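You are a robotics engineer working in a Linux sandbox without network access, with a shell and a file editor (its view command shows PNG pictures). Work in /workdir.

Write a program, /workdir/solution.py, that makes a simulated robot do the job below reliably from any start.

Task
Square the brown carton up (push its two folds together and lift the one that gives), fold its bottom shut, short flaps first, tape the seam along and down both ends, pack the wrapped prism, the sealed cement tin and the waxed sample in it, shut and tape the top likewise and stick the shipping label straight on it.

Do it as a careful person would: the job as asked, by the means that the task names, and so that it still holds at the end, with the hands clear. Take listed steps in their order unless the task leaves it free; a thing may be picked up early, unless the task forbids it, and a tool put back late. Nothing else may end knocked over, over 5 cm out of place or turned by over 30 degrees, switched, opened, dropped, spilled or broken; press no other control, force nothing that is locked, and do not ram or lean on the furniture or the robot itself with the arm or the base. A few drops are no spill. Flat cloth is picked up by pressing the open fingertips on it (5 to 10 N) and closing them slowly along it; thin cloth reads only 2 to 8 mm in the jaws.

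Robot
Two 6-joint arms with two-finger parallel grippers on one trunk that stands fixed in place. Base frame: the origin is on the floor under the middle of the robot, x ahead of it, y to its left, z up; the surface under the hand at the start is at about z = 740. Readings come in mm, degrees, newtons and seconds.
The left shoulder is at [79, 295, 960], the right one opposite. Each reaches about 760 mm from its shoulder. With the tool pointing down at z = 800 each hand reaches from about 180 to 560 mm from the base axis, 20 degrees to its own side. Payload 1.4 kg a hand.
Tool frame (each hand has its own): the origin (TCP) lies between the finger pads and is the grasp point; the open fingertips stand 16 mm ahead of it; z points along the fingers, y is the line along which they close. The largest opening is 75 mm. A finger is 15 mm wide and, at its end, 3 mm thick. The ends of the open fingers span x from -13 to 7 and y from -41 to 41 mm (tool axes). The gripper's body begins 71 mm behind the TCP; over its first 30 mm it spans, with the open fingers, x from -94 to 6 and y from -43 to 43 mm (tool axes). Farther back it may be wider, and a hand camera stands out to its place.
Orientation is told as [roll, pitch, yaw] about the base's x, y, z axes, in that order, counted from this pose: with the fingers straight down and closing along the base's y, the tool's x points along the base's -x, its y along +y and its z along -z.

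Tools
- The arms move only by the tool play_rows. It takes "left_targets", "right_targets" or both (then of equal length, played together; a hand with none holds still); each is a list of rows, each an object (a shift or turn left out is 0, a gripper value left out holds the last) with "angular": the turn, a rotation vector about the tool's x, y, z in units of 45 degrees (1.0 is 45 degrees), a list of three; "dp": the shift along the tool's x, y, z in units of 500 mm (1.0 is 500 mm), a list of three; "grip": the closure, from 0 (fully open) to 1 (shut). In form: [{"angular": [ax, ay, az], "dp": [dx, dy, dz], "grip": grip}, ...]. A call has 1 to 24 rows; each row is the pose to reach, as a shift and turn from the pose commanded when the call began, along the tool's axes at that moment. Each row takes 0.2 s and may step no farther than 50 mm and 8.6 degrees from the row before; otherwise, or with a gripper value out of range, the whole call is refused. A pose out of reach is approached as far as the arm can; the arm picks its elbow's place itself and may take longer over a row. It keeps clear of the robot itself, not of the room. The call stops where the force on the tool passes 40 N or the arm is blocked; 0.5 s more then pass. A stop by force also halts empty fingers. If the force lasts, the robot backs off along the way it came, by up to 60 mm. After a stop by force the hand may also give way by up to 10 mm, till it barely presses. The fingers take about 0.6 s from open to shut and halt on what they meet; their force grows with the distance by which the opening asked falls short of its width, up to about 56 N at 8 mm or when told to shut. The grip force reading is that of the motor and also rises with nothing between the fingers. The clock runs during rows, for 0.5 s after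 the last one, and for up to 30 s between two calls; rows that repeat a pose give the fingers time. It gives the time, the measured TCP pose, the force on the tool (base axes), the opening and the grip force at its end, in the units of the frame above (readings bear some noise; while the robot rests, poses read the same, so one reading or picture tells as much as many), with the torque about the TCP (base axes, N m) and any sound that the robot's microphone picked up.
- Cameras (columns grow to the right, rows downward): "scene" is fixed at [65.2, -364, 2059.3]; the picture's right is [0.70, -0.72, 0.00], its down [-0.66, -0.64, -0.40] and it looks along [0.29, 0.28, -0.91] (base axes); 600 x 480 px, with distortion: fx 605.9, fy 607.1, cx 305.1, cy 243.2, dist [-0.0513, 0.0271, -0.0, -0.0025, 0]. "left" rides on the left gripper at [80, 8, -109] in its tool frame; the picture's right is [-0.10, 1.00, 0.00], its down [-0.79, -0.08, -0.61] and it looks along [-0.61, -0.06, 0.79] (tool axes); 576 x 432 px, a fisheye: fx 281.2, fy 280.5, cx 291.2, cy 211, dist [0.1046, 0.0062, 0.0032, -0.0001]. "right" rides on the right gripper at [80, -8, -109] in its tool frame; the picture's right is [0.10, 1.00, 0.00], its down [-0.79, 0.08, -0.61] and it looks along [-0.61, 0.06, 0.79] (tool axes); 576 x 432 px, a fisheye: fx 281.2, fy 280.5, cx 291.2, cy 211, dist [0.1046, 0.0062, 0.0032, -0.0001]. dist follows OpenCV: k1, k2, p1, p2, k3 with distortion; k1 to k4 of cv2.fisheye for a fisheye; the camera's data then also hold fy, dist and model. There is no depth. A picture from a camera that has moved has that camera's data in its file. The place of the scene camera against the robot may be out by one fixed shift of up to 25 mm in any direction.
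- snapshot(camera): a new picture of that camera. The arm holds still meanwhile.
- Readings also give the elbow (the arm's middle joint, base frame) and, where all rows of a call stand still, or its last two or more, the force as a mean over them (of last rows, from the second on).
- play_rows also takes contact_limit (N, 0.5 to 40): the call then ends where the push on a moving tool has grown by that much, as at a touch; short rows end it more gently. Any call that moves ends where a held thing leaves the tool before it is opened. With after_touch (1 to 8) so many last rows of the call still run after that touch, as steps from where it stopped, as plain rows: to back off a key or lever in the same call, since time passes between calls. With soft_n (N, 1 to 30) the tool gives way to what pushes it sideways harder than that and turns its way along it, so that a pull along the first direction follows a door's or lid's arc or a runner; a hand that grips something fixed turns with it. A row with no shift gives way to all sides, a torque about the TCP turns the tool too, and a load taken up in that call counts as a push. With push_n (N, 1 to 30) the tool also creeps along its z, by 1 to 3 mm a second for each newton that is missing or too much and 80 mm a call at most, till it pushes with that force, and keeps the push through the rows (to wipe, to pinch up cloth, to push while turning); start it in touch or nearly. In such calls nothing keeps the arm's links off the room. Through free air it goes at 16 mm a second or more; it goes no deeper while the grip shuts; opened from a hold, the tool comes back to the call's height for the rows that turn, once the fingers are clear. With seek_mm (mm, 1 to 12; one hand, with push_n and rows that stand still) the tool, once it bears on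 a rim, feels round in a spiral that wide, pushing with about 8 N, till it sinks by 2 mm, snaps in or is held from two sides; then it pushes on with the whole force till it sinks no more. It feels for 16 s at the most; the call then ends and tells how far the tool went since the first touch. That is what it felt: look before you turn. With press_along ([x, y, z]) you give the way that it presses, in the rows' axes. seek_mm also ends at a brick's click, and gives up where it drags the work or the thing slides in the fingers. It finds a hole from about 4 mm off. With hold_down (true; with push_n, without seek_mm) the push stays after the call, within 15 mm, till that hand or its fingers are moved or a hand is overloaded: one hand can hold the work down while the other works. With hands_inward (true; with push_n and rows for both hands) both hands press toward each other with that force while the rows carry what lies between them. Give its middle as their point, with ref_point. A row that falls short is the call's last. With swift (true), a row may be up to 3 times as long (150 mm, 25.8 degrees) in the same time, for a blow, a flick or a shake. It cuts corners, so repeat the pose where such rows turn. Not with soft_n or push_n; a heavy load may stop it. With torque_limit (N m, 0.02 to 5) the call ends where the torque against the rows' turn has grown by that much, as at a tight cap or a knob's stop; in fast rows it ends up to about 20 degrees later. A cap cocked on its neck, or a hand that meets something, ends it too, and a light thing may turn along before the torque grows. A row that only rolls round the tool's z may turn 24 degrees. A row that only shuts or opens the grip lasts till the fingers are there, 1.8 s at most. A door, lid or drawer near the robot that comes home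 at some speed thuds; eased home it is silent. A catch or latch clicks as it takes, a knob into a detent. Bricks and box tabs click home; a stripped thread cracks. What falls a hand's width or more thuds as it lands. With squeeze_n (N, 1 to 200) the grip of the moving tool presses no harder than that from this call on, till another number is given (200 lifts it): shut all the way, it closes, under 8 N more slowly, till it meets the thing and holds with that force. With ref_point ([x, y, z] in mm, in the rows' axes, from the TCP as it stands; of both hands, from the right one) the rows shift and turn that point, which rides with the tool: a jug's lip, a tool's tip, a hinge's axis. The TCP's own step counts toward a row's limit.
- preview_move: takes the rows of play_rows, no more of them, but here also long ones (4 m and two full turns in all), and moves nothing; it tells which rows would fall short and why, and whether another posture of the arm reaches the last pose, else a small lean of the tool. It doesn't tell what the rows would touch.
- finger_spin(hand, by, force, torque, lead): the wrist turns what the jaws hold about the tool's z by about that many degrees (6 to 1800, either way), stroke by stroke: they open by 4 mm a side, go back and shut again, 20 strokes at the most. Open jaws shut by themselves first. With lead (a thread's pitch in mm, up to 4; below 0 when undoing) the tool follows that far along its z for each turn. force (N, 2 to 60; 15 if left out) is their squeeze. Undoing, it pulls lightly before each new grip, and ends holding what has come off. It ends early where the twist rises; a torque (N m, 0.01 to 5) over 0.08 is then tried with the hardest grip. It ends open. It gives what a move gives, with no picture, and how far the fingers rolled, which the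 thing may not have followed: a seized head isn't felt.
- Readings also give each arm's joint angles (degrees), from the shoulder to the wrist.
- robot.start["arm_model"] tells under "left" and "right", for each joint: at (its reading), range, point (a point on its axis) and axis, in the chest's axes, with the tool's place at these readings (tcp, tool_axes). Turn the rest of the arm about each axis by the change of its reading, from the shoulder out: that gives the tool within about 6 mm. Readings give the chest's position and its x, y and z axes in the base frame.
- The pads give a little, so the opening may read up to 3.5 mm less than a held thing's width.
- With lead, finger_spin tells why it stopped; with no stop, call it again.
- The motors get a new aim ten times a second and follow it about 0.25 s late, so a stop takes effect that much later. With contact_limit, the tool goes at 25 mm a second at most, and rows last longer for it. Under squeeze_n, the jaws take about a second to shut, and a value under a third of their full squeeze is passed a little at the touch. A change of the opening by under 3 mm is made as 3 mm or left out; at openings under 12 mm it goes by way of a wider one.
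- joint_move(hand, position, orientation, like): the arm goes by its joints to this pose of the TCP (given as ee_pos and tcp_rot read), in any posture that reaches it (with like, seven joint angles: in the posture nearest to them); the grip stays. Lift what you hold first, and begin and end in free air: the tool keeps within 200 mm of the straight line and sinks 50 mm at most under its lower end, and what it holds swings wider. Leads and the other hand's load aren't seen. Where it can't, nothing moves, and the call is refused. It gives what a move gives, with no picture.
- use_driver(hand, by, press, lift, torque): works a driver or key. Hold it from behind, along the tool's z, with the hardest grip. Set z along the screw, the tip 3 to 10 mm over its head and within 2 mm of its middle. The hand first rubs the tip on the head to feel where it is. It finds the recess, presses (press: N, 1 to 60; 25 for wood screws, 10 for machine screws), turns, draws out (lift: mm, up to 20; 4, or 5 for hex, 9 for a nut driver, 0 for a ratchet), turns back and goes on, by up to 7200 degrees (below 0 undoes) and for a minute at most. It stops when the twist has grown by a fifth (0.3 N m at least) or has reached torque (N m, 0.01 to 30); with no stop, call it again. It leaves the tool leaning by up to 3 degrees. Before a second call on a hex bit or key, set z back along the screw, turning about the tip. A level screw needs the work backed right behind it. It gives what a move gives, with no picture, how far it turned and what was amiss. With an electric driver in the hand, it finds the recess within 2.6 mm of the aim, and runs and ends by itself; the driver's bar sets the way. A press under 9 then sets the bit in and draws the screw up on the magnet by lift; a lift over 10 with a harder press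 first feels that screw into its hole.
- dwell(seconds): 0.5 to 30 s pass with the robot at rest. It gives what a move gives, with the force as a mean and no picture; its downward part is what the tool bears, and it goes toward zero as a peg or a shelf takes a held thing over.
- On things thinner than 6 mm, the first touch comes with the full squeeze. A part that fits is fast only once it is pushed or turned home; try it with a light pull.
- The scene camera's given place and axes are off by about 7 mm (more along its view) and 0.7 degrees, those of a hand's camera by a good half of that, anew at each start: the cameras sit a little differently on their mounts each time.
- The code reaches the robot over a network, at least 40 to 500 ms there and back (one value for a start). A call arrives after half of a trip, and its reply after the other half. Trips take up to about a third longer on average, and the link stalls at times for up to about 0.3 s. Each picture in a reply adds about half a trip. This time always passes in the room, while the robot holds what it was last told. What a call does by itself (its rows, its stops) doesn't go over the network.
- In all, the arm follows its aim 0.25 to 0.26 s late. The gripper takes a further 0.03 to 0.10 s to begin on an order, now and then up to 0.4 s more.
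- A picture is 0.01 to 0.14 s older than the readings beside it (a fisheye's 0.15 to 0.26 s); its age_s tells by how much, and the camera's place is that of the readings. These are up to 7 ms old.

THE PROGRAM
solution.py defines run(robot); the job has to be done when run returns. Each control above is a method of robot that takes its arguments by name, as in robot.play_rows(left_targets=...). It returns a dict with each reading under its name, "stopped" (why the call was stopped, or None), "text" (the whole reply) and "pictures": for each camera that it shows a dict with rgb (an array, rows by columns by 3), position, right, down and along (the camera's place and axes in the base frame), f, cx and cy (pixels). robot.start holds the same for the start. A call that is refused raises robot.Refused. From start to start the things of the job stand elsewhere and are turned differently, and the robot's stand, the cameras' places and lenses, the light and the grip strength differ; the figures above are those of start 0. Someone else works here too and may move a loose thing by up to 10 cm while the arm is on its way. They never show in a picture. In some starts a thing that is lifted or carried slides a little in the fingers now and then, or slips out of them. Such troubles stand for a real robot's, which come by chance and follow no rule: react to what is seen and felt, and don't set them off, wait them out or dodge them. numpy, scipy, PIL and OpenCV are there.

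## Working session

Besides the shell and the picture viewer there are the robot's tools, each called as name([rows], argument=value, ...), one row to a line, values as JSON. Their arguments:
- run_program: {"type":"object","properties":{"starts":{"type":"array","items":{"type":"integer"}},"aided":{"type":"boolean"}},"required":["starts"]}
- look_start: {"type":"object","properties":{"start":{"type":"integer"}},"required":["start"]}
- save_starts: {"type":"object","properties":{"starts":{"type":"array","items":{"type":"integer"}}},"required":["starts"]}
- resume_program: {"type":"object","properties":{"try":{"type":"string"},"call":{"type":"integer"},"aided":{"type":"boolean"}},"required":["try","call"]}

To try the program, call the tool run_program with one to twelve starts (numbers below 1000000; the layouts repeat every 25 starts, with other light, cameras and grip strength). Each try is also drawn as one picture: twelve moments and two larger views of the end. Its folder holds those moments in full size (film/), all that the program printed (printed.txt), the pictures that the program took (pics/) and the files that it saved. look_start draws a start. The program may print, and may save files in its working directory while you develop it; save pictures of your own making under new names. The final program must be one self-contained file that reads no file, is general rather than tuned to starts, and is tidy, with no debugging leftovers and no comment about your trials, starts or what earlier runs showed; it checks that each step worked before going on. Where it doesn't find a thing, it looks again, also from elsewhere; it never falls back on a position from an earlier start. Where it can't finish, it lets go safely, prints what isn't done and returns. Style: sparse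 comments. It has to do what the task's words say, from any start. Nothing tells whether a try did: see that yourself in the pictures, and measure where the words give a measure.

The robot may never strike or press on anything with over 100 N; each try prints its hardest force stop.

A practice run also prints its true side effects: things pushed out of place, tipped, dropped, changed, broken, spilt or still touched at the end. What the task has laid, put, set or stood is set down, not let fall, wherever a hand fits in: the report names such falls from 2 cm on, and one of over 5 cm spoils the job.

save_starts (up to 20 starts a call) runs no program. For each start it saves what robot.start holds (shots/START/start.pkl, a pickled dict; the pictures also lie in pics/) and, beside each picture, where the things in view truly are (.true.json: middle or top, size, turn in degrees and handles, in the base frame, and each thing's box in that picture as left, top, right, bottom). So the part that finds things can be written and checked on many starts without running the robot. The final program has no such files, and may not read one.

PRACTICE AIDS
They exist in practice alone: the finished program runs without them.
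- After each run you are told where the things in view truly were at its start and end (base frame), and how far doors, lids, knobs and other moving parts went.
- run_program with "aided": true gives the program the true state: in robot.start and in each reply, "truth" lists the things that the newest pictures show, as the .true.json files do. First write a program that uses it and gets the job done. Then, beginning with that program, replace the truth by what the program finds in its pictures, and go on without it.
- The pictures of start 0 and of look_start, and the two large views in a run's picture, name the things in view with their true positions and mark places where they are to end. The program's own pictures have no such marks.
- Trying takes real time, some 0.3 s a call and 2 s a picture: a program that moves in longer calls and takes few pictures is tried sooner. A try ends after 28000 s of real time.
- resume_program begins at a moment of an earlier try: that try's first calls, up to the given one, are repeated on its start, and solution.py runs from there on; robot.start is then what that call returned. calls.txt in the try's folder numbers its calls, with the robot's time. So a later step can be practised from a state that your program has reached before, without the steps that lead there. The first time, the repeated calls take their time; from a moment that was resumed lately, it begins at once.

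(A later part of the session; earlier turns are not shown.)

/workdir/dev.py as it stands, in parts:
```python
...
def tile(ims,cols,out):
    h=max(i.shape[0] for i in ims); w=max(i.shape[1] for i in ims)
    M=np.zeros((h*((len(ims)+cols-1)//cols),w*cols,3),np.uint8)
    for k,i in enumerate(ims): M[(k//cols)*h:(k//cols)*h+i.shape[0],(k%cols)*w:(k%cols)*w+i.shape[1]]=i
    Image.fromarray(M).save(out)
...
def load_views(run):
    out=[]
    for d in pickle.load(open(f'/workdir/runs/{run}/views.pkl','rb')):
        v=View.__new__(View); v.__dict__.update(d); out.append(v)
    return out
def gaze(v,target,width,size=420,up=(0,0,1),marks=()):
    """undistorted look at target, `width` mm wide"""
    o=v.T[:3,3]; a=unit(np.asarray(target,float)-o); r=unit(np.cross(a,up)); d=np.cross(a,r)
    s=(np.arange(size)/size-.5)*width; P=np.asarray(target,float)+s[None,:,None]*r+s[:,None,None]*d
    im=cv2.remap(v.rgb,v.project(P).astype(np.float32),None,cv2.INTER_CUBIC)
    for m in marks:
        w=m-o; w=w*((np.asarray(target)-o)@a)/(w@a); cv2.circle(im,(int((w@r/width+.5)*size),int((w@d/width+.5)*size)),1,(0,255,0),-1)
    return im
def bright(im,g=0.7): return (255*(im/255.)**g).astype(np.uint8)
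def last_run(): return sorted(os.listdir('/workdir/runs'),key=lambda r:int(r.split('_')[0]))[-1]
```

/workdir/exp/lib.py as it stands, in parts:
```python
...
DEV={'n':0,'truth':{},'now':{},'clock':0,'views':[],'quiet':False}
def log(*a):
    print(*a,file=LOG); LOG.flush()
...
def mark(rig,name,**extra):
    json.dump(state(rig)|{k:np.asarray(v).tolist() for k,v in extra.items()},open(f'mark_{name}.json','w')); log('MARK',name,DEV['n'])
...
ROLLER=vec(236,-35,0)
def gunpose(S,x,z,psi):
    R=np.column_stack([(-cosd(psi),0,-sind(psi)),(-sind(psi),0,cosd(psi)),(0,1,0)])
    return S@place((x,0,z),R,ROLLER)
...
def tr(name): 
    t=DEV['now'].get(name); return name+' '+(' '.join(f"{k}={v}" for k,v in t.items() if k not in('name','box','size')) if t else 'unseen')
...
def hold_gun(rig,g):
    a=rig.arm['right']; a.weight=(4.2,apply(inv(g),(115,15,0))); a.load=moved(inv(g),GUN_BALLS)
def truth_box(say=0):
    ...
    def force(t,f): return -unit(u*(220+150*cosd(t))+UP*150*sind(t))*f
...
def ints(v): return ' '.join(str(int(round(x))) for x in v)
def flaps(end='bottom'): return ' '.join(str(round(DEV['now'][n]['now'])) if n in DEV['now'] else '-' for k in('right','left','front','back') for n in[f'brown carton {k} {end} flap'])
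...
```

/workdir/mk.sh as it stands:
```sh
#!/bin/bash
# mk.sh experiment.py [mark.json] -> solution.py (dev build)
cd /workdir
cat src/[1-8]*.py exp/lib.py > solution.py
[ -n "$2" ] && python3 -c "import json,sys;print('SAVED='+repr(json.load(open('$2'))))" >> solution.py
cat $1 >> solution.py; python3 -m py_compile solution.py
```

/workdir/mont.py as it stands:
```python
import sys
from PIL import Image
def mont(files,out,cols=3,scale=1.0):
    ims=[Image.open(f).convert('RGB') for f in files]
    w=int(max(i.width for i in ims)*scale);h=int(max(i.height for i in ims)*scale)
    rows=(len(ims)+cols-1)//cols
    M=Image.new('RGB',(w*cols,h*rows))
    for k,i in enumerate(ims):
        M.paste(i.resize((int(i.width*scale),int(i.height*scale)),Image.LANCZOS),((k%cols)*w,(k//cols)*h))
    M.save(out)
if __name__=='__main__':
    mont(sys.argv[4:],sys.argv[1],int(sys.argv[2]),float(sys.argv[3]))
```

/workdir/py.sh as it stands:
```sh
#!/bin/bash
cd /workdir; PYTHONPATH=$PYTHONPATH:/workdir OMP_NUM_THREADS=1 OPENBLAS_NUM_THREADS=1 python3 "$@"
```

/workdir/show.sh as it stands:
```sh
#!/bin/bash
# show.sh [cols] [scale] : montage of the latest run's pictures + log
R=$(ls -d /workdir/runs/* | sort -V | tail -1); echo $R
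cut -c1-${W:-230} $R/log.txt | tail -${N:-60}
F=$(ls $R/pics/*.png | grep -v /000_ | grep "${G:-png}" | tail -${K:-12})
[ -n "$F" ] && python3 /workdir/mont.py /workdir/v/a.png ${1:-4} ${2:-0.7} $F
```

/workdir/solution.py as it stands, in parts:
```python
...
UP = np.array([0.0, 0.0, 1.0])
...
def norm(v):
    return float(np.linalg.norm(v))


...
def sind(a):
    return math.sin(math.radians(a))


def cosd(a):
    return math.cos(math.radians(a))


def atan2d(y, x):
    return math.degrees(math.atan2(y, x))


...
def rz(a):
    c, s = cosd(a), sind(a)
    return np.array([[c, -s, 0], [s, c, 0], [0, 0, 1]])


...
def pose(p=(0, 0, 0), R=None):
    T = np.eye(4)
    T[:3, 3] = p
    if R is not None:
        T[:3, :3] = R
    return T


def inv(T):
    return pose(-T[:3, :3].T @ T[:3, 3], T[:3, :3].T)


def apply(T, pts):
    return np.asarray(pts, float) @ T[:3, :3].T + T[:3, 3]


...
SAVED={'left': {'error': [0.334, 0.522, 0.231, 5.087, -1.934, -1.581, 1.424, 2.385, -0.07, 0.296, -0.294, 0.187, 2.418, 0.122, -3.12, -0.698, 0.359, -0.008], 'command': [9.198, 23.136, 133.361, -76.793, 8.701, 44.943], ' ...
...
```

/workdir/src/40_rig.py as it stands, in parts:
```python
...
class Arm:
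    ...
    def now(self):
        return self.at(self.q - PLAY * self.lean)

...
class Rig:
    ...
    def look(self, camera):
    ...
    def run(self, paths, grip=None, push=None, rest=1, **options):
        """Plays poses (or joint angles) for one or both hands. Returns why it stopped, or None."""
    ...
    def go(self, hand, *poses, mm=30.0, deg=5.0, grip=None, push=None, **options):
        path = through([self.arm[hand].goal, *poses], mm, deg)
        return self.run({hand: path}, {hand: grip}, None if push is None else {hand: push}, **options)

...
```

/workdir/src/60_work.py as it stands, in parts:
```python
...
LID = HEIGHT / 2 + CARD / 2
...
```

resume_program(try="075_start20", call=136, aided=true)

```text
start 20: the program ran to its end; ended at 311 s after 20 calls; force stops 0; side effects: ship carton back bottom is still touched; ship carton front bottom is still touched; ship gun is still touched; picture: runs/076_start20/film.png
truly, at the start (base frame, mm): brown carton middle [463.0, -23.0, 742.0], turned -74.0 degrees; wrapped prism middle [385.0, 274.0, 760.0], turned -79.0 degrees; brown carton inside top [420.0, -35.0, 818.0], turned -74.0 degrees; sealed cement tin middle [476.0, 202.0, 760.0], turned -155.0 degrees; waxed sample middle [526.0, 292.0, 760.0], turned -165.0 degrees; shipping label middle [624.0, 200.0, 815.0], turned -95.0 degrees; brown carton left bottom flap middle [371.0, -13.0, 748.0], turned to 0.0 degrees (shut 90.0, open 0.0); brown carton front bottom flap middle [377.0, -48.0, 742.0], turned to 0.0 degrees (shut 90.0, open 0.0); brown carton left wall middle [453.0, 11.0, 748.0], turned to 2.0 degrees (shut 90.0, open 0.0); brown carton back bottom flap middle [419.0, -191.0, 751.0], turned to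 0.0 degrees (shut 90.0, open 0.0); brown carton back wall middle [505.0, -167.0, 751.0], turned to 178.0 degrees (shut 90.0, open 0.0); brown carton left top flap middle [534.0, 35.0, 748.0], turned to 0.0 degrees (shut 90.0, open 0.0); brown carton front top flap middle [548.0, 2.0, 742.0], turned to 0.0 degrees (shut 90.0, open 0.0); label feeder middle [650.0, 198.0, 777.0], turned -95.0 degrees; brown carton back top flap middle [590.0, -142.0, 751.0], turned to 0.0 degrees (shut 90.0, open 0.0)
truly, at the end (base frame, mm): brown carton middle [358.0, -56.0, 866.0], turned -93.0 degrees; wrapped prism middle [385.0, 274.0, 760.0], turned -79.0 degrees; brown carton inside top [435.0, -60.0, 911.0], turned -93.0 degrees; waxed sample middle [526.0, 292.0, 760.0], turned -165.0 degrees; shipping label middle [624.0, 200.0, 815.0], turned -95.0 degrees; brown carton left bottom flap middle [438.0, 13.0, 913.0], turned to 90.0 degrees (shut 90.0, open 0.0); red tape gun middle [423.0, -286.0, 1010.0], turned 79.0 degrees; brown carton left wall middle [440.0, 51.0, 866.0], turned to 89.5 degrees (shut 90.0, open 0.0); brown carton front bottom flap middle [396.0, -58.0, 918.0], turned to 88.5 degrees (shut 90.0, open 0.0); brown carton back bottom flap middle [473.0, -63.0, 917.0], turned to 90.3 degrees (shut 90.0, open 0.0); brown carton back wall middle [511.0, -65.0, 866.0], turned to 90.4 degrees (shut 90.0, open 0.0); brown carton left top flap middle [440.0, 50.0, 782.0], turned to 1.2 degrees (shut 90.0, open 0.0); brown carton right bottom flap middle [431.0, -134.0, 913.0], turned to 90.0 degrees (shut 90.0, open 0.0); brown carton front top flap middle [359.0, -56.0, 778.0], turned to 1.2 degrees (shut 90.0, open 0.0); brown carton back top flap middle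 [511.0, -65.0, 778.0], turned to 0.5 degrees (shut 90.0, open 0.0); brown carton right wall middle [429.0, -172.0, 866.0], turned to 89.5 degrees (shut 90.0, open 0.0)
truly, parts that move: brown carton left bottom flap turns from 90 (shut) to 0 (open) degrees: 0 at the start, 0 to 90 on the way, 90 at the end; brown carton front bottom flap turns from 90 (shut) to 0 (open) degrees: 0 at the start, -1.5 to 88.5 on the way, 88.5 at the end; brown carton left wall turns from 90 (shut) to 0 (open) degrees: 2 at the start, 2 to 92 on the way, 89.5 at the end; brown carton back bottom flap turns from 90 (shut) to 0 (open) degrees: 0 at the start, -0.2 to 90.3 on the way, 90.3 at the end; brown carton back wall turns from 90 (shut) to 0 (open) degrees: 178 at the start, 88 to 178 on the way, 90.4 at the end; brown carton left top flap turns from 90 (shut) to 0 (open) degrees: 0 at the start, 0 to 1.2 on the way, 1.2 at the end; brown carton front top flap turns from 90 (shut) to 0 (open) degrees: 0 at the start, 0 to 1.6 on the way, 1.2 at the end; brown carton back top flap turns from 90 (shut) to 0 (open) degrees: 0 at the start, 0 to 4.2 on the way, 0.5 at the end
```

```bash
cd /workdir && K=3 ./show.sh 3 0.8
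```

```text
/workdir/runs/076_start20
[ 389. -622.  769.] (array([-42. ,  55.5,  73.8,  51. ,  90.8,  89.2]), np.float64(28.829619378042977))
22.0 red tape gun centre=[441.0, -543.0, 769.0] yaw=47.0 tilt=0 foot_top_z=[739.0, 799.0] handles=[[391.0, -624.0, 768.0]]
g [53.9  5.3 -6.5] [ 0.1 -0.   1.6]
 147 435 -61 866  yaw -92.8 sp 180.0 tip -0.0 th 89.7 | -84 8 -77 F 2 -2 9 , 522 -12 24 F -1 0 -7 | 88 88 58 69
 149 434 -59 868  yaw -92.8 sp 180.0 tip 0.7 th 89.6 | -85 13 -53 F 2 -3 12 , 523 -13 32 F 0 0 -6 | 90 90 88 90
 151 434 -61 866  yaw -92.9 sp 180.0 tip -0.0 th 89.6 | -85 14 -50 F 1 0 20 , 522 -13 24 F 0 1 -6 | 90 90 88 90
(-150, -50, 95) (array([ 10.8, -23.9, 154.6, -40.3, 103.7,   4.5]), np.float64(20.43247776766995))
(-125, -50, 95) (array([ 17.2, -21.8, 153.4, -41.2, 110.1,   4.5]), np.float64(21.581787998674656))
(-110, 12, 90) (array([ 25.2, -24.7, 139. , -23.9, 118.1,  -0.5]), np.float64(36.02120069582605))
(0, 12, 70) (array([ 53. ,   5.1, 114.3, -29. , 145.9, -20.5]), np.float64(32.09778540969103))
(110, 12, 35) (array([ 66.5,  56.8,  49.6, -16. , 159.5, -55.5]), np.float64(18.540200151379963))
(125, -50, 20) (array([ 68.3,  87.6,  13.5, -10.7, 161.2, -70.5]), -7.190552213043475)
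(125, -50, 55) (array([ 64.5,  44.6,  75.8, -29.8, 157.5, -35.4]), np.float64(20.546502371426868))
ready 154 434 -61 866  yaw -92.9 sp 180.0 tip -0.0 th 89.6 | -85 14 -51 F 0 0 18 , 213 -24 -187 F 2 0 -3 | 90 90 88 90
MARK ready 156
```

View /workdir/v/a.png

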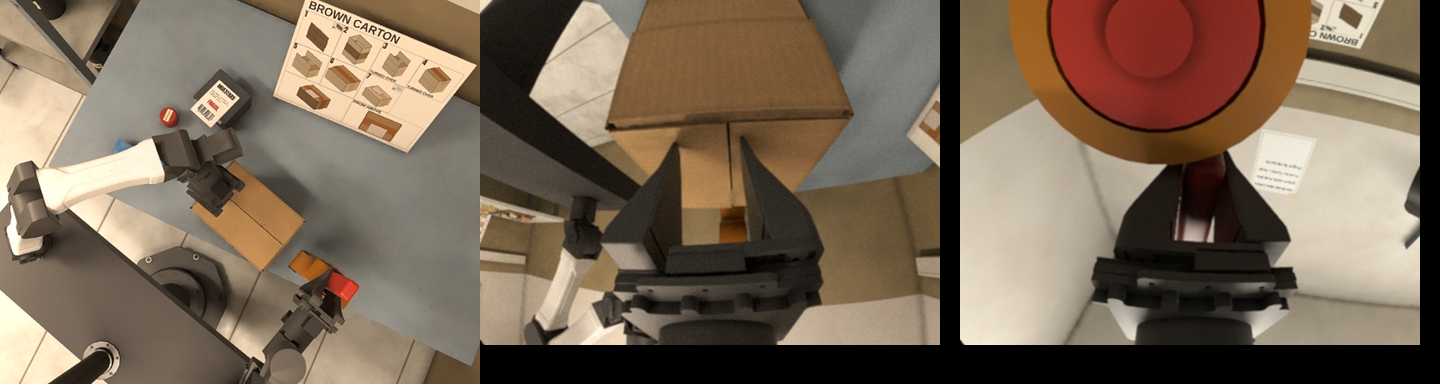

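```bash
cd /workdir && cat > exp/e25.py <<'EOF'
def main(rig):
    DEV['quiet']=True; h='right'; a=rig.arm[h]; g=np.array(SAVED['g']); B=np.array(SAVED['B']); hold_gun(rig,g)
    S=B@pose((0,0,LID),rz(180)); P=lambda x,z,psi:gunpose(S,x,z,psi)@g; u=S[:3,0]
    def where(name):
        rig.look('left'); N=dict(DEV['now']); rig.look('scene'); N.update(DEV['now'])
        log(name,DEV['n'],'roller',ints(apply(inv(S)@a.now@inv(g),ROLLER)),'F',ints(a.force),truth_box(1),flaps(),[tr(k) for k in N if 'tape' in k and 'gun' not in k])
    rig.go(h,P(-126,-50,95),mm=6); rig.run({h:[a.aim]},push={h:u*5},rest=3); where('wall')
    rig.go(h,P(-126,-5,95),mm=6,push=u*5); where('up')
    A=np.arange(0,91,15); rig.run({h:[P(-113.5-12*cosd(t),12*sind(t),95-t/18) for t in A]},push={h:[u*5*cosd(t)-UP*7*sind(t) for t in A]}); where('over')
    rig.go(h,P(-30,12,88),mm=8,push=-UP*7); where('along'); mark(rig,'along',g=g,B=B)
EOF
./mk.sh exp/e25.py runs/076_start20/mark_ready.json
```

```text
(no output)
```

resume_program(try="076_start20", call=156, aided=true)

```text
start 20: the program ran to its end; ended at 324 s after 13 calls; force stops 0; side effects: ship carton back bottom is still touched; ship carton front bottom is still touched; ship gun is still touched; picture: runs/077_start20/film.png
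truly, at the start (base frame, mm): brown carton middle [463.0, -23.0, 742.0], turned -74.0 degrees; wrapped prism middle [385.0, 274.0, 760.0], turned -79.0 degrees; brown carton inside top [420.0, -35.0, 818.0], turned -74.0 degrees; sealed cement tin middle [476.0, 202.0, 760.0], turned -155.0 degrees; waxed sample middle [526.0, 292.0, 760.0], turned -165.0 degrees; shipping label middle [624.0, 200.0, 815.0], turned -95.0 degrees; brown carton left bottom flap middle [371.0, -13.0, 748.0], turned to 0.0 degrees (shut 90.0, open 0.0); brown carton front bottom flap middle [377.0, -48.0, 742.0], turned to 0.0 degrees (shut 90.0, open 0.0); brown carton left wall middle [453.0, 11.0, 748.0], turned to 2.0 degrees (shut 90.0, open 0.0); brown carton back bottom flap middle [419.0, -191.0, 751.0], turned to 0.0 degrees (shut 90.0, open 0.0); brown carton back wall middle [505.0, -167.0, 751.0], turned to 178.0 degrees (shut 90.0, open 0.0); brown carton left top flap middle [534.0, 35.0, 748.0], turned to 0.0 degrees (shut 90.0, open 0.0); brown carton front top flap middle [548.0, 2.0, 742.0], turned to 0.0 degrees (shut 90.0, open 0.0); label feeder middle [650.0, 198.0, 777.0], turned -95.0 degrees; brown carton back top flap middle [590.0, -142.0, 751.0], turned to 0.0 degrees (shut 90.0, open 0.0)
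truly, at the end (base frame, mm): brown carton middle [359.0, -56.0, 867.0], turned -93.0 degrees; wrapped prism middle [385.0, 274.0, 760.0], turned -79.0 degrees; brown carton inside top [435.0, -59.0, 912.0], turned -93.0 degrees; waxed sample middle [526.0, 292.0, 760.0], turned -165.0 degrees; shipping label middle [624.0, 200.0, 815.0], turned -95.0 degrees; brown carton left bottom flap middle [439.0, 14.0, 913.0], turned to 90.0 degrees (shut 90.0, open 0.0); red tape gun middle [408.0, -188.0, 1018.0], turned -125.0 degrees; brown carton left wall middle [441.0, 52.0, 866.0], turned to 89.6 degrees (shut 90.0, open 0.0); brown carton front bottom flap middle [397.0, -57.0, 918.0], turned to 88.8 degrees (shut 90.0, open 0.0); brown carton back bottom flap middle [474.0, -62.0, 917.0], turned to 90.3 degrees (shut 90.0, open 0.0); brown carton right bottom flap middle [432.0, -133.0, 914.0], turned to 90.0 degrees (shut 90.0, open 0.0); brown carton back wall middle [512.0, -64.0, 867.0], turned to 90.4 degrees (shut 90.0, open 0.0); brown carton left top flap middle [441.0, 51.0, 781.0], turned to 1.2 degrees (shut 90.0, open 0.0); brown carton right wall middle [430.0, -172.0, 868.0], turned to 89.6 degrees (shut 90.0, open 0.0); brown carton front top flap middle [359.0, -56.0, 778.0], turned to 0.7 degrees (shut 90.0, open 0.0); brown carton back top flap middle [511.0, -64.0, 778.0], turned to 1.0 degrees (shut 90.0, open 0.0)
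truly, parts that move: brown carton left bottom flap turns from 90 (shut) to 0 (open) degrees: 0 at the start, 0 to 90 on the way, 90 at the end; brown carton front bottom flap turns from 90 (shut) to 0 (open) degrees: 0 at the start, 0 to 88.8 on the way, 88.8 at the end; brown carton left wall turns from 90 (shut) to 0 (open) degrees: 2 at the start, 2 to 89.7 on the way, 89.6 at the end; brown carton back bottom flap turns from 90 (shut) to 0 (open) degrees: 0 at the start, 0 to 90.3 on the way, 90.3 at the end; brown carton back wall turns from 90 (shut) to 0 (open) degrees: 178 at the start, 90.3 to 178 on the way, 90.4 at the end; brown carton left top flap turns from 90 (shut) to 0 (open) degrees: 0 at the start, 0 to 1.2 on the way, 1.2 at the end; brown carton front top flap turns from 90 (shut) to 0 (open) degrees: 0 at the start, 0 to 1.6 on the way, 0.7 at the end; brown carton back top flap turns from 90 (shut) to 0 (open) degrees: 0 at the start, 0 to 1.2 on the way, 1 at the end
```

```bash
cd /workdir && K=8 ./show.sh 4 0.6
```

```text
/workdir/runs/077_start20
wall 160 roller -116 3 -49 F -2 -2 -5 box [434.5 -60.5 866.3] yaw -92.9 spin 180.0 tip -0.0 th 89.6 90 90 89 90 []
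up 163 roller -116 4 -9 F 0 -2 -6 box [434.5 -60.5 866.3] yaw -92.9 spin 180.0 tip -0.0 th 89.6 90 90 89 90 []
over 166 roller -133 43 -45 F -2 -2 -6 box [434.5 -60.5 866.3] yaw -92.8 spin 180.0 tip -0.0 th 89.5 90 90 89 90 []
along 169 roller -114 45 -52 F -1 -7 -5 box [435.5 -59.8 867. ] yaw -92.8 spin -180.0 tip 0.3 th 89.6 90 90 89 90 []
MARK along 169
```

View /workdir/v/a.png

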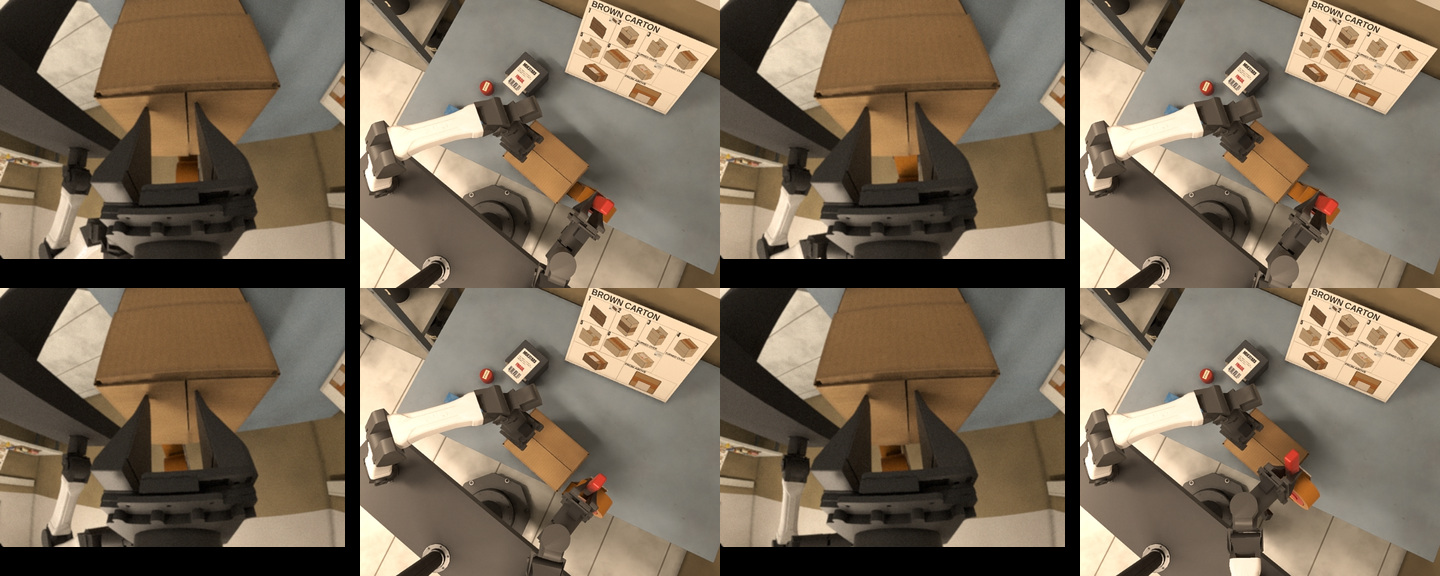

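```bash
cd /workdir && cat >> exp/lib.py <<'EOF'
class Taper:
    def __init__(s,rig):
        s.rig=rig; s.a=rig.arm['right']; s.g=np.array(SAVED['g']); s.B=np.array(SAVED['B']); hold_gun(rig,s.g); s.S=s.B@pose((0,0,LID),rz(180)); s.k=np.array(SAVED.get('k',(-155,-50,95,0,0)),float)
    def P(s,x,z,psi): return gunpose(s.S,x,z,psi)@s.g
    def W(s,k):
        F=s.S[:3,0]*k[3]+UP*k[4]; T=s.P(*k[:3]); return np.r_[F,np.cross(apply(T@inv(s.g),ROLLER)-T[:3,3],F)/1000]
    def go(s,*keys,mm=6,rest=1):
        K=[]
        for k in keys:
            k=np.array(k,float); d=np.abs(k-s.k); n=max(1,math.ceil(max(norm(d[:2])/mm,d[2]/3,norm(d[3:])/2))); K+=list(np.linspace(s.k,k,n+1)[1:]); s.k=k
        return s.rig.run({'right':[s.P(*k[:3]) for k in K]},push={'right':[s.W(k) for k in K]},rest=rest)
    def where(s,name,cams=('left','scene')):
        N={}
        for c in cams: s.rig.look(c); N.update(DEV['now'])
        G=inv(s.S)@s.a.now@inv(s.g); t=N.get('red tape gun',{})
        log(name,DEV['n'],'roller',ints(apply(G,ROLLER)),'psi',round(atan2d(-G[2,0],-G[0,0])),'F',ints(s.a.force@s.S[:3,:3]),'hdl',ints(G[:3,3]),'true',[ints(apply(inv(s.S),p)) for p in t.get('handles',[])],cams and truth_box(1),flaps(),[tr(k) for k in N if 'tape' in k and 'gun' not in k])
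    def mark(s,name): mark(s.rig,name,g=s.g,B=s.B,k=s.k)
EOF
cat > exp/e25.py <<'EOF'
def main(rig):
    DEV['quiet']=True; t=Taper(rig); t.where('0',('scene',))
    t.go((-126,-50,95,0,0),(-126,-50,95,5,0),rest=3); t.where('wall',('scene',))
    t.go((-126,-15,95,5,0)); t.where('up',('scene',))
    t.go((-126,0,95,3,0),(-120,14,93,1,0),(-100,14,90,0,0)); t.where('over')
    t.go((-100,12,90,0,-6),(-30,12,88,0,-6)); t.where('along'); t.mark('along')
EOF
./mk.sh exp/e25.py runs/076_start20/mark_ready.json
```

```text
(no output)
```

resume_program(try="076_start20", call=156, aided=true)

```text
start 20: the program ran to its end; ended at 324 s after 11 calls; force stops 0; side effects: ship carton back bottom is still touched; ship carton front bottom is still touched; ship gun is still touched; picture: runs/078_start20/film.png
truly, at the start (base frame, mm): brown carton middle [463.0, -23.0, 742.0], turned -74.0 degrees; wrapped prism middle [385.0, 274.0, 760.0], turned -79.0 degrees; brown carton inside top [420.0, -35.0, 818.0], turned -74.0 degrees; sealed cement tin middle [476.0, 202.0, 760.0], turned -155.0 degrees; waxed sample middle [526.0, 292.0, 760.0], turned -165.0 degrees; shipping label middle [624.0, 200.0, 815.0], turned -95.0 degrees; brown carton left bottom flap middle [371.0, -13.0, 748.0], turned to 0.0 degrees (shut 90.0, open 0.0); brown carton front bottom flap middle [377.0, -48.0, 742.0], turned to 0.0 degrees (shut 90.0, open 0.0); brown carton left wall middle [453.0, 11.0, 748.0], turned to 2.0 degrees (shut 90.0, open 0.0); brown carton back bottom flap middle [419.0, -191.0, 751.0], turned to 0.0 degrees (shut 90.0, open 0.0); brown carton back wall middle [505.0, -167.0, 751.0], turned to 178.0 degrees (shut 90.0, open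 0.0); brown carton left top flap middle [534.0, 35.0, 748.0], turned to 0.0 degrees (shut 90.0, open 0.0); brown carton front top flap middle [548.0, 2.0, 742.0], turned to 0.0 degrees (shut 90.0, open 0.0); label feeder middle [650.0, 198.0, 777.0], turned -95.0 degrees; brown carton back top flap middle [590.0, -142.0, 751.0], turned to 0.0 degrees (shut 90.0, open 0.0)
truly, at the end (base frame, mm): brown carton middle [358.0, -56.0, 867.0], turned -93.0 degrees; wrapped prism middle [385.0, 274.0, 760.0], turned -79.0 degrees; brown carton inside top [435.0, -59.0, 911.0], turned -93.0 degrees; waxed sample middle [526.0, 292.0, 760.0], turned -165.0 degrees; shipping label middle [624.0, 200.0, 815.0], turned -95.0 degrees; brown carton left bottom flap middle [438.0, 14.0, 913.0], turned to 90.0 degrees (shut 90.0, open 0.0); red tape gun middle [410.0, -187.0, 1027.0], turned -120.0 degrees; brown carton left wall middle [441.0, 52.0, 866.0], turned to 89.6 degrees (shut 90.0, open 0.0); brown carton front bottom flap middle [396.0, -58.0, 918.0], turned to 88.8 degrees (shut 90.0, open 0.0); brown carton back bottom flap middle [474.0, -62.0, 917.0], turned to 90.3 degrees (shut 90.0, open 0.0); brown carton right bottom flap middle [432.0, -134.0, 914.0], turned to 90.0 degrees (shut 90.0, open 0.0); brown carton back wall middle [512.0, -64.0, 867.0], turned to 90.4 degrees (shut 90.0, open 0.0); brown carton left top flap middle [440.0, 51.0, 781.0], turned to 1.2 degrees (shut 90.0, open 0.0); brown carton right wall middle [430.0, -172.0, 867.0], turned to 89.6 degrees (shut 90.0, open 0.0); brown carton front top flap middle [359.0, -56.0, 778.0], turned to 0.9 degrees (shut 90.0, open 0.0); brown carton back top flap middle [511.0, -65.0, 778.0], turned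 to 0.8 degrees (shut 90.0, open 0.0)
truly, parts that move: brown carton left bottom flap turns from 90 (shut) to 0 (open) degrees: 0 at the start, 0 to 90 on the way, 90 at the end; brown carton front bottom flap turns from 90 (shut) to 0 (open) degrees: 0 at the start, 0 to 88.8 on the way, 88.8 at the end; brown carton left wall turns from 90 (shut) to 0 (open) degrees: 2 at the start, 2 to 89.6 on the way, 89.6 at the end; brown carton back bottom flap turns from 90 (shut) to 0 (open) degrees: 0 at the start, 0 to 90.3 on the way, 90.3 at the end; brown carton back wall turns from 90 (shut) to 0 (open) degrees: 178 at the start, 90.4 to 178 on the way, 90.4 at the end; brown carton left top flap turns from 90 (shut) to 0 (open) degrees: 0 at the start, 0 to 1.2 on the way, 1.2 at the end; brown carton front top flap turns from 90 (shut) to 0 (open) degrees: 0 at the start, 0 to 1.2 on the way, 0.9 at the end; brown carton back top flap turns from 90 (shut) to 0 (open) degrees: 0 at the start, 0 to 0.8 on the way, 0.8 at the end
```

```bash
cd /workdir && K=6 ./show.sh 3 0.8
```

```text
/workdir/runs/078_start20
0 157 roller -156 -3 -45 psi 95 F -1 -2 -4 hdl -213 -1 187 true ['-217 2 185'] box [434.5 -60.5 866.3] yaw -92.9 spin 180.0 tip -0.0 th 89.6 90 90 88 90 []
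wall 159 roller -115 1 -46 psi 96 F -4 2 -5 hdl -176 2 185 true ['-182 5 183'] box [434.5 -60.5 866.3] yaw -92.9 spin 180.0 tip -0.0 th 89.6 90 90 89 90 []
up 161 roller -115 1 -15 psi 96 F -4 -2 -6 hdl -175 1 216 true ['-181 4 215'] box [434.5 -60.5 866.5] yaw -92.9 spin -179.9 tip 0.1 th 89.6 90 90 89 90 []
over 164 roller -98 1 16 psi 91 F -1 2 -5 hdl -137 2 252 true ['-141 7 252'] box [434.5 -60.5 866.3] yaw -92.8 spin 180.0 tip -0.0 th 89.5 90 90 89 90 []
165 t324 r [ 428 -159 1056] e[ -9.9 -34 -57.8]/19.2 F[-0 -7 -5] o22.0 g53 ['heard: rip']
along 167 roller -114 39 -44 psi 72 F -7 0 -5 hdl -76 -2 187 true ['-81 2 189'] box [435.2 -60.1 866.7] yaw -92.7 spin 180.0 tip 0.2 th 89.6 90 90 89 90 []
MARK along 167
```

View /workdir/v/a.png

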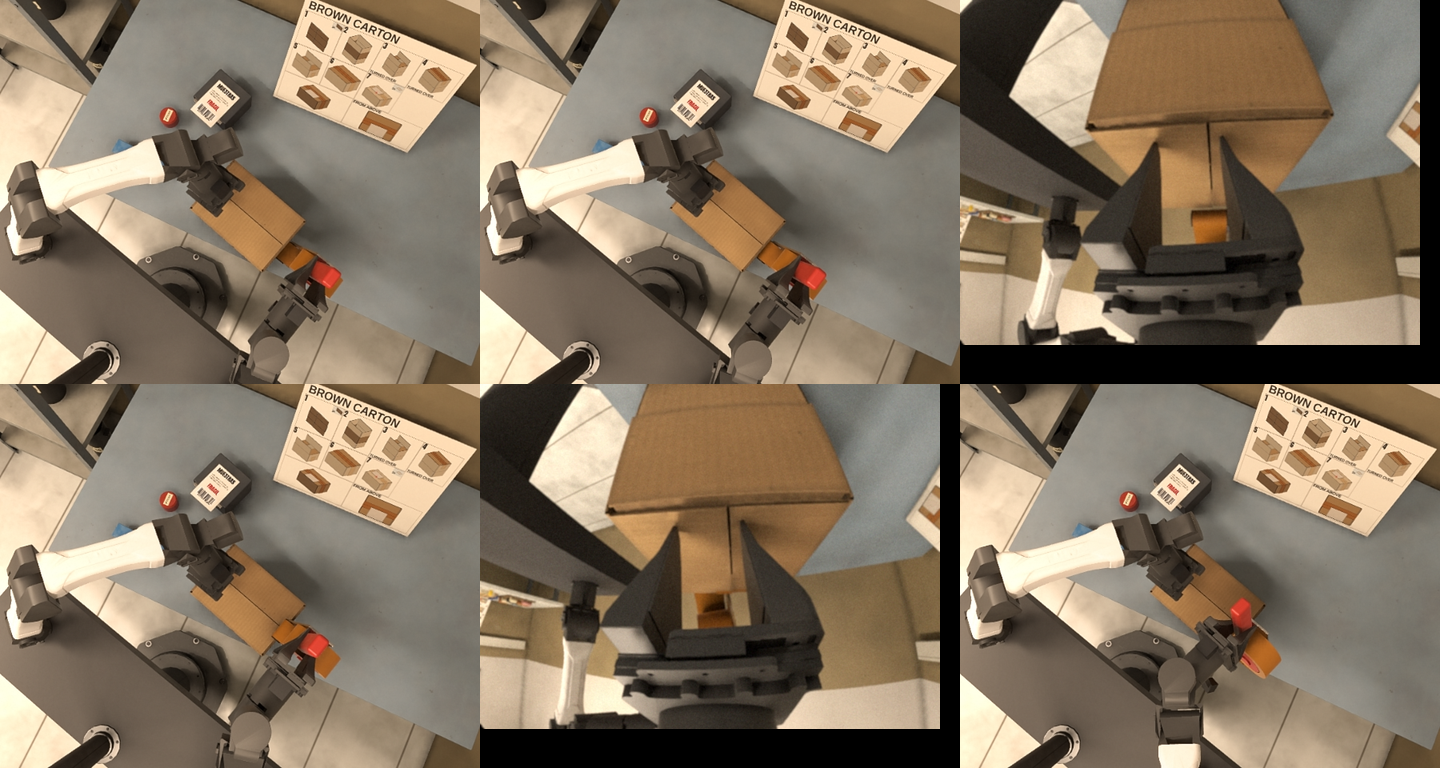

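```bash
cd /workdir && cat > exp/e25.py <<'EOF'
def main(rig):
    DEV['quiet']=True; t=Taper(rig); t.g=pose((0,11,0))@t.g
    t.go((-126,-50,95,0,0),(-126,-50,95,5,0),rest=3)
    t.go((-126,-15,95,5,0)); t.where('up',('scene',))
    t.go((-126,0,95,3,0),(-120,14,93,1,0),(-95,14,90,0,0)); t.where('over')
    t.go((-85,12,90,0,-4)); t.where('on',('scene',))
    t.go((-60,12,90,0,-4)); t.where('on',('scene',))
    t.go((-30,12,88,0,-4)); t.where('along'); t.mark('along')
EOF
./mk.sh exp/e25.py runs/076_start20/mark_ready.json
cat > zoom.py <<'EOF'
"""zoom.py x y z width cols [first] [last]: gaze at a point in the last run's views"""
from dev import *
a=sys.argv[1:]; V=load_views(os.environ.get('R',last_run())); V=[v for v in V if v.camera in os.environ.get('C','scene left right')]
V=V[int(a[5]) if len(a)>5 else 0:int(a[6]) if len(a)>6 else None]; print([(v.n,v.camera) for v in V])
tile([bright(gaze(v,[float(x) for x in a[:3]],float(a[3]),int(os.environ.get('S',330))),.9) for v in V],int(a[4]),'/workdir/v/a.png')
EOF
```

```text
(no output)
```

resume_program(try="076_start20", call=156, aided=true)

```text
start 20: the program ran to its end; ended at 325 s after 13 calls; force stops 0; side effects: ship carton back bottom is still touched; ship carton front bottom is still touched; ship gun is still touched; picture: runs/079_start20/film.png
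truly, at the start (base frame, mm): brown carton middle [463.0, -23.0, 742.0], turned -74.0 degrees; wrapped prism middle [385.0, 274.0, 760.0], turned -79.0 degrees; brown carton inside top [420.0, -35.0, 818.0], turned -74.0 degrees; sealed cement tin middle [476.0, 202.0, 760.0], turned -155.0 degrees; waxed sample middle [526.0, 292.0, 760.0], turned -165.0 degrees; shipping label middle [624.0, 200.0, 815.0], turned -95.0 degrees; brown carton left bottom flap middle [371.0, -13.0, 748.0], turned to 0.0 degrees (shut 90.0, open 0.0); brown carton front bottom flap middle [377.0, -48.0, 742.0], turned to 0.0 degrees (shut 90.0, open 0.0); brown carton left wall middle [453.0, 11.0, 748.0], turned to 2.0 degrees (shut 90.0, open 0.0); brown carton back bottom flap middle [419.0, -191.0, 751.0], turned to 0.0 degrees (shut 90.0, open 0.0); brown carton back wall middle [505.0, -167.0, 751.0], turned to 178.0 degrees (shut 90.0, open 0.0); brown carton left top flap middle [534.0, 35.0, 748.0], turned to 0.0 degrees (shut 90.0, open 0.0); brown carton front top flap middle [548.0, 2.0, 742.0], turned to 0.0 degrees (shut 90.0, open 0.0); label feeder middle [650.0, 198.0, 777.0], turned -95.0 degrees; brown carton back top flap middle [590.0, -142.0, 751.0], turned to 0.0 degrees (shut 90.0, open 0.0)
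truly, at the end (base frame, mm): brown carton middle [358.0, -56.0, 867.0], turned -93.0 degrees; wrapped prism middle [385.0, 274.0, 760.0], turned -79.0 degrees; brown carton inside top [435.0, -59.0, 912.0], turned -93.0 degrees; waxed sample middle [526.0, 292.0, 760.0], turned -165.0 degrees; shipping label middle [624.0, 200.0, 815.0], turned -95.0 degrees; brown carton left bottom flap middle [438.0, 14.0, 913.0], turned to 90.0 degrees (shut 90.0, open 0.0); red tape gun middle [414.0, -195.0, 1041.0], turned -117.0 degrees; brown carton left wall middle [440.0, 52.0, 866.0], turned to 89.6 degrees (shut 90.0, open 0.0); brown carton front bottom flap middle [396.0, -57.0, 918.0], turned to 88.7 degrees (shut 90.0, open 0.0); brown carton back bottom flap middle [474.0, -62.0, 917.0], turned to 90.3 degrees (shut 90.0, open 0.0); brown carton back wall middle [512.0, -64.0, 867.0], turned to 90.4 degrees (shut 90.0, open 0.0); brown carton left top flap middle [440.0, 51.0, 781.0], turned to 1.2 degrees (shut 90.0, open 0.0); brown carton right bottom flap middle [432.0, -133.0, 914.0], turned to 90.0 degrees (shut 90.0, open 0.0); brown carton front top flap middle [359.0, -56.0, 778.0], turned to 0.9 degrees (shut 90.0, open 0.0); brown carton right wall middle [430.0, -172.0, 867.0], turned to 89.6 degrees (shut 90.0, open 0.0); brown carton back top flap middle [511.0, -64.0, 778.0], turned to 0.8 degrees (shut 90.0, open 0.0)
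truly, parts that move: brown carton left bottom flap turns from 90 (shut) to 0 (open) degrees: 0 at the start, 0 to 90 on the way, 90 at the end; brown carton front bottom flap turns from 90 (shut) to 0 (open) degrees: 0 at the start, 0 to 88.7 on the way, 88.7 at the end; brown carton left wall turns from 90 (shut) to 0 (open) degrees: 2 at the start, 2 to 89.6 on the way, 89.6 at the end; brown carton back bottom flap turns from 90 (shut) to 0 (open) degrees: 0 at the start, 0 to 90.3 on the way, 90.3 at the end; brown carton back wall turns from 90 (shut) to 0 (open) degrees: 178 at the start, 90.4 to 178 on the way, 90.4 at the end; brown carton left top flap turns from 90 (shut) to 0 (open) degrees: 0 at the start, 0 to 1.2 on the way, 1.2 at the end; brown carton front top flap turns from 90 (shut) to 0 (open) degrees: 0 at the start, 0 to 1.2 on the way, 0.9 at the end; brown carton back top flap turns from 90 (shut) to 0 (open) degrees: 0 at the start, 0 to 0.8 on the way, 0.8 at the end
```

```bash
cd /workdir && G=xx ./show.sh; ./py.sh zoom.py 432 -150 915 200 4 1
```

```text
/workdir/runs/079_start20
up 159 roller -105 0 -8 psi 98 F -2 -1 -6 hdl -173 2 221 true ['-190 5 218'] box [434.5 -60.5 866.4] yaw -92.9 spin 180.0 tip 0.1 th 89.6 90 90 89 90 []
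over 162 roller -95 1 14 psi 90 F -2 2 -6 hdl -132 1 250 true ['-148 6 249'] box [434.5 -60.5 866.3] yaw -92.8 spin 180.0 tip -0.0 th 89.5 90 90 89 90 []
on 164 roller -106 12 -10 psi 86 F -1 1 -5 hdl -124 -2 228 true ['-140 2 229'] box [434.6 -60.5 866.3] yaw -92.8 spin -180.0 tip -0.0 th 89.5 90 90 89 90 []
on 166 roller -105 22 -28 psi 82 F -4 1 -6 hdl -106 -2 210 true ['-122 2 212'] box [434.8 -60.5 866.4] yaw -92.7 spin -179.9 tip 0.1 th 89.5 90 90 89 90 []
along 169 roller -103 26 -33 psi 75 F -7 0 -4 hdl -78 -4 202 true ['-93 1 206'] box [434.9 -59.9 866.9] yaw -92.6 spin -180.0 tip 0.2 th 89.6 90 90 89 90 []
MARK along 169
[(161, 'left'), (162, 'scene'), (164, 'scene'), (166, 'scene'), (168, 'left'), (169, 'scene')]
```

View /workdir/v/a.png

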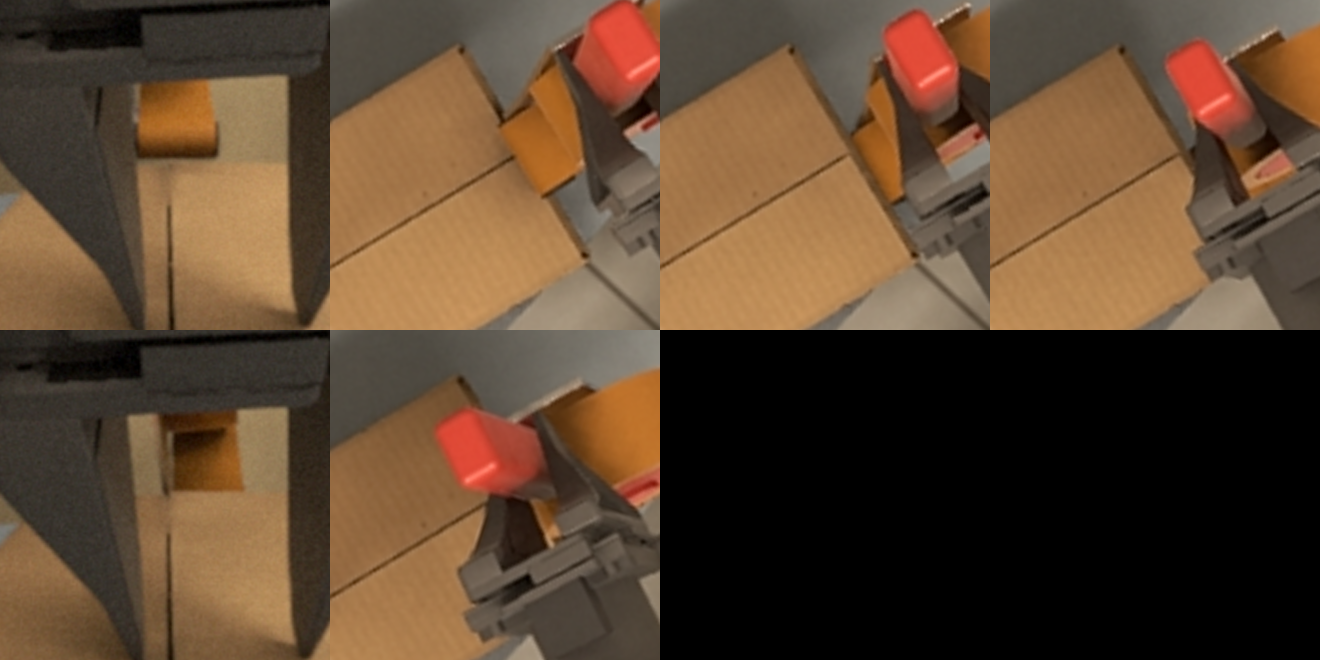

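```bash
cd /workdir && sed -i 's/pose((0,11,0))/pose((0,-11,0))/' exp/e25.py && ./mk.sh exp/e25.py runs/076_start20/mark_ready.json
```

```text
(no output)
```

resume_program(try="076_start20", call=156, aided=true)

```text
start 20: the program ran to its end; ended at 325 s after 13 calls; force stops 0; side effects: ship carton back bottom is still touched; ship gun is still touched; picture: runs/080_start20/film.png
truly, at the start (base frame, mm): brown carton middle [463.0, -23.0, 742.0], turned -74.0 degrees; wrapped prism middle [385.0, 274.0, 760.0], turned -79.0 degrees; brown carton inside top [420.0, -35.0, 818.0], turned -74.0 degrees; sealed cement tin middle [476.0, 202.0, 760.0], turned -155.0 degrees; waxed sample middle [526.0, 292.0, 760.0], turned -165.0 degrees; shipping label middle [624.0, 200.0, 815.0], turned -95.0 degrees; brown carton left bottom flap middle [371.0, -13.0, 748.0], turned to 0.0 degrees (shut 90.0, open 0.0); brown carton front bottom flap middle [377.0, -48.0, 742.0], turned to 0.0 degrees (shut 90.0, open 0.0); brown carton left wall middle [453.0, 11.0, 748.0], turned to 2.0 degrees (shut 90.0, open 0.0); brown carton back bottom flap middle [419.0, -191.0, 751.0], turned to 0.0 degrees (shut 90.0, open 0.0); brown carton back wall middle [505.0, -167.0, 751.0], turned to 178.0 degrees (shut 90.0, open 0.0); brown carton left top flap middle [534.0, 35.0, 748.0], turned to 0.0 degrees (shut 90.0, open 0.0); brown carton front top flap middle [548.0, 2.0, 742.0], turned to 0.0 degrees (shut 90.0, open 0.0); label feeder middle [650.0, 198.0, 777.0], turned -95.0 degrees; brown carton back top flap middle [590.0, -142.0, 751.0], turned to 0.0 degrees (shut 90.0, open 0.0)
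truly, at the end (base frame, mm): brown carton middle [359.0, -56.0, 866.0], turned -93.0 degrees; wrapped prism middle [385.0, 274.0, 760.0], turned -79.0 degrees; brown carton inside top [435.0, -60.0, 911.0], turned -93.0 degrees; waxed sample middle [526.0, 292.0, 760.0], turned -165.0 degrees; shipping label middle [624.0, 200.0, 815.0], turned -95.0 degrees; brown carton left bottom flap middle [439.0, 13.0, 913.0], turned to 90.0 degrees (shut 90.0, open 0.0); red tape gun middle [427.0, -134.0, 1075.0], turned -78.0 degrees; brown carton left wall middle [441.0, 51.0, 866.0], turned to 89.6 degrees (shut 90.0, open 0.0); brown carton front bottom flap middle [397.0, -58.0, 917.0], turned to 89.9 degrees (shut 90.0, open 0.0); brown carton back bottom flap middle [474.0, -63.0, 917.0], turned to 90.3 degrees (shut 90.0, open 0.0); brown carton back wall middle [512.0, -65.0, 866.0], turned to 90.4 degrees (shut 90.0, open 0.0); brown carton left top flap middle [441.0, 50.0, 782.0], turned to 1.2 degrees (shut 90.0, open 0.0); brown carton right bottom flap middle [432.0, -134.0, 913.0], turned to 90.0 degrees (shut 90.0, open 0.0); brown carton front top flap middle [359.0, -56.0, 778.0], turned to 0.7 degrees (shut 90.0, open 0.0); brown carton back top flap middle [511.0, -65.0, 778.0], turned to 0.9 degrees (shut 90.0, open 0.0); brown carton right wall middle [430.0, -172.0, 866.0], turned to 89.6 degrees (shut 90.0, open 0.0)
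truly, parts that move: brown carton left bottom flap turns from 90 (shut) to 0 (open) degrees: 0 at the start, 0 to 90 on the way, 90 at the end; brown carton front bottom flap turns from 90 (shut) to 0 (open) degrees: 0 at the start, 0 to 89.9 on the way, 89.9 at the end; brown carton left wall turns from 90 (shut) to 0 (open) degrees: 2 at the start, 2 to 89.6 on the way, 89.6 at the end; brown carton back bottom flap turns from 90 (shut) to 0 (open) degrees: 0 at the start, 0 to 90.3 on the way, 90.3 at the end; brown carton back wall turns from 90 (shut) to 0 (open) degrees: 178 at the start, 90.4 to 178 on the way, 90.4 at the end; brown carton left top flap turns from 90 (shut) to 0 (open) degrees: 0 at the start, 0 to 1.2 on the way, 1.2 at the end; brown carton front top flap turns from 90 (shut) to 0 (open) degrees: 0 at the start, 0 to 1.2 on the way, 0.7 at the end; brown carton back top flap turns from 90 (shut) to 0 (open) degrees: 0 at the start, 0 to 0.9 on the way, 0.9 at the end
```

```bash
cd /workdir && G=xx ./show.sh; ./py.sh zoom.py 432 -150 915 200 3 1
```

```text
/workdir/runs/080_start20
158 t316 r [ 433 -231 1081] e[ 0.5 0.7 -1.5]/0.7 F[ 1 -4 -7] o22.0 g53 ['heard: rip']
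up 159 roller -124 -1 -16 psi 96 F -4 -1 -7 hdl -181 0 215 true ['-176 4 215'] box [435.2 -59.9 867. ] yaw -92.7 spin 180.0 tip 0.3 th 89.6 90 90 89 90 []
160 t319 r [ 433 -187 1115] e[-1.7 -1.8 -0.2]/0.4 F[-2 -2 -5] o22.0 g53 ['heard: rip']
over 162 roller -96 2 14 psi 90 F -2 2 -5 hdl -132 2 250 true ['-125 6 250'] box [435.2 -60.5 866.3] yaw -92.9 spin 180.0 tip -0.0 th 89.6 90 90 89 90 []
on 164 roller -89 2 10 psi 90 F -2 2 -1 hdl -123 0 247 true ['-117 6 248'] box [435.5 -60.5 866.3] yaw -92.9 spin 180.0 tip -0.0 th 89.6 90 90 90 90 []
165 t323 r [ 436 -153 1111] e[-0.8 -3.3 -1.6]/0.5 F[-1 -3 -2] o22.0 g53 ['heard: rip']
on 166 roller -64 1 10 psi 90 F -3 0 -2 hdl -98 0 246 true ['-91 6 248'] box [435.5 -60.5 866.3] yaw -92.9 spin 180.0 tip -0.0 th 89.6 90 90 90 90 []
167 t325 r [ 438 -116 1112] e[-0.3 -2.5 -1.8]/0.2 F[-2 -3 -0] o22.0 g52 ['heard: rip']
along 169 roller -32 0 10 psi 88 F -3 2 0 hdl -59 0 247 true ['-53 6 248'] box [435.5 -60.5 866.3] yaw -92.9 spin 180.0 tip -0.0 th 89.6 90 90 90 90 []
MARK along 169
[(161, 'left'), (162, 'scene'), (164, 'scene'), (166, 'scene'), (168, 'left'), (169, 'scene')]
```

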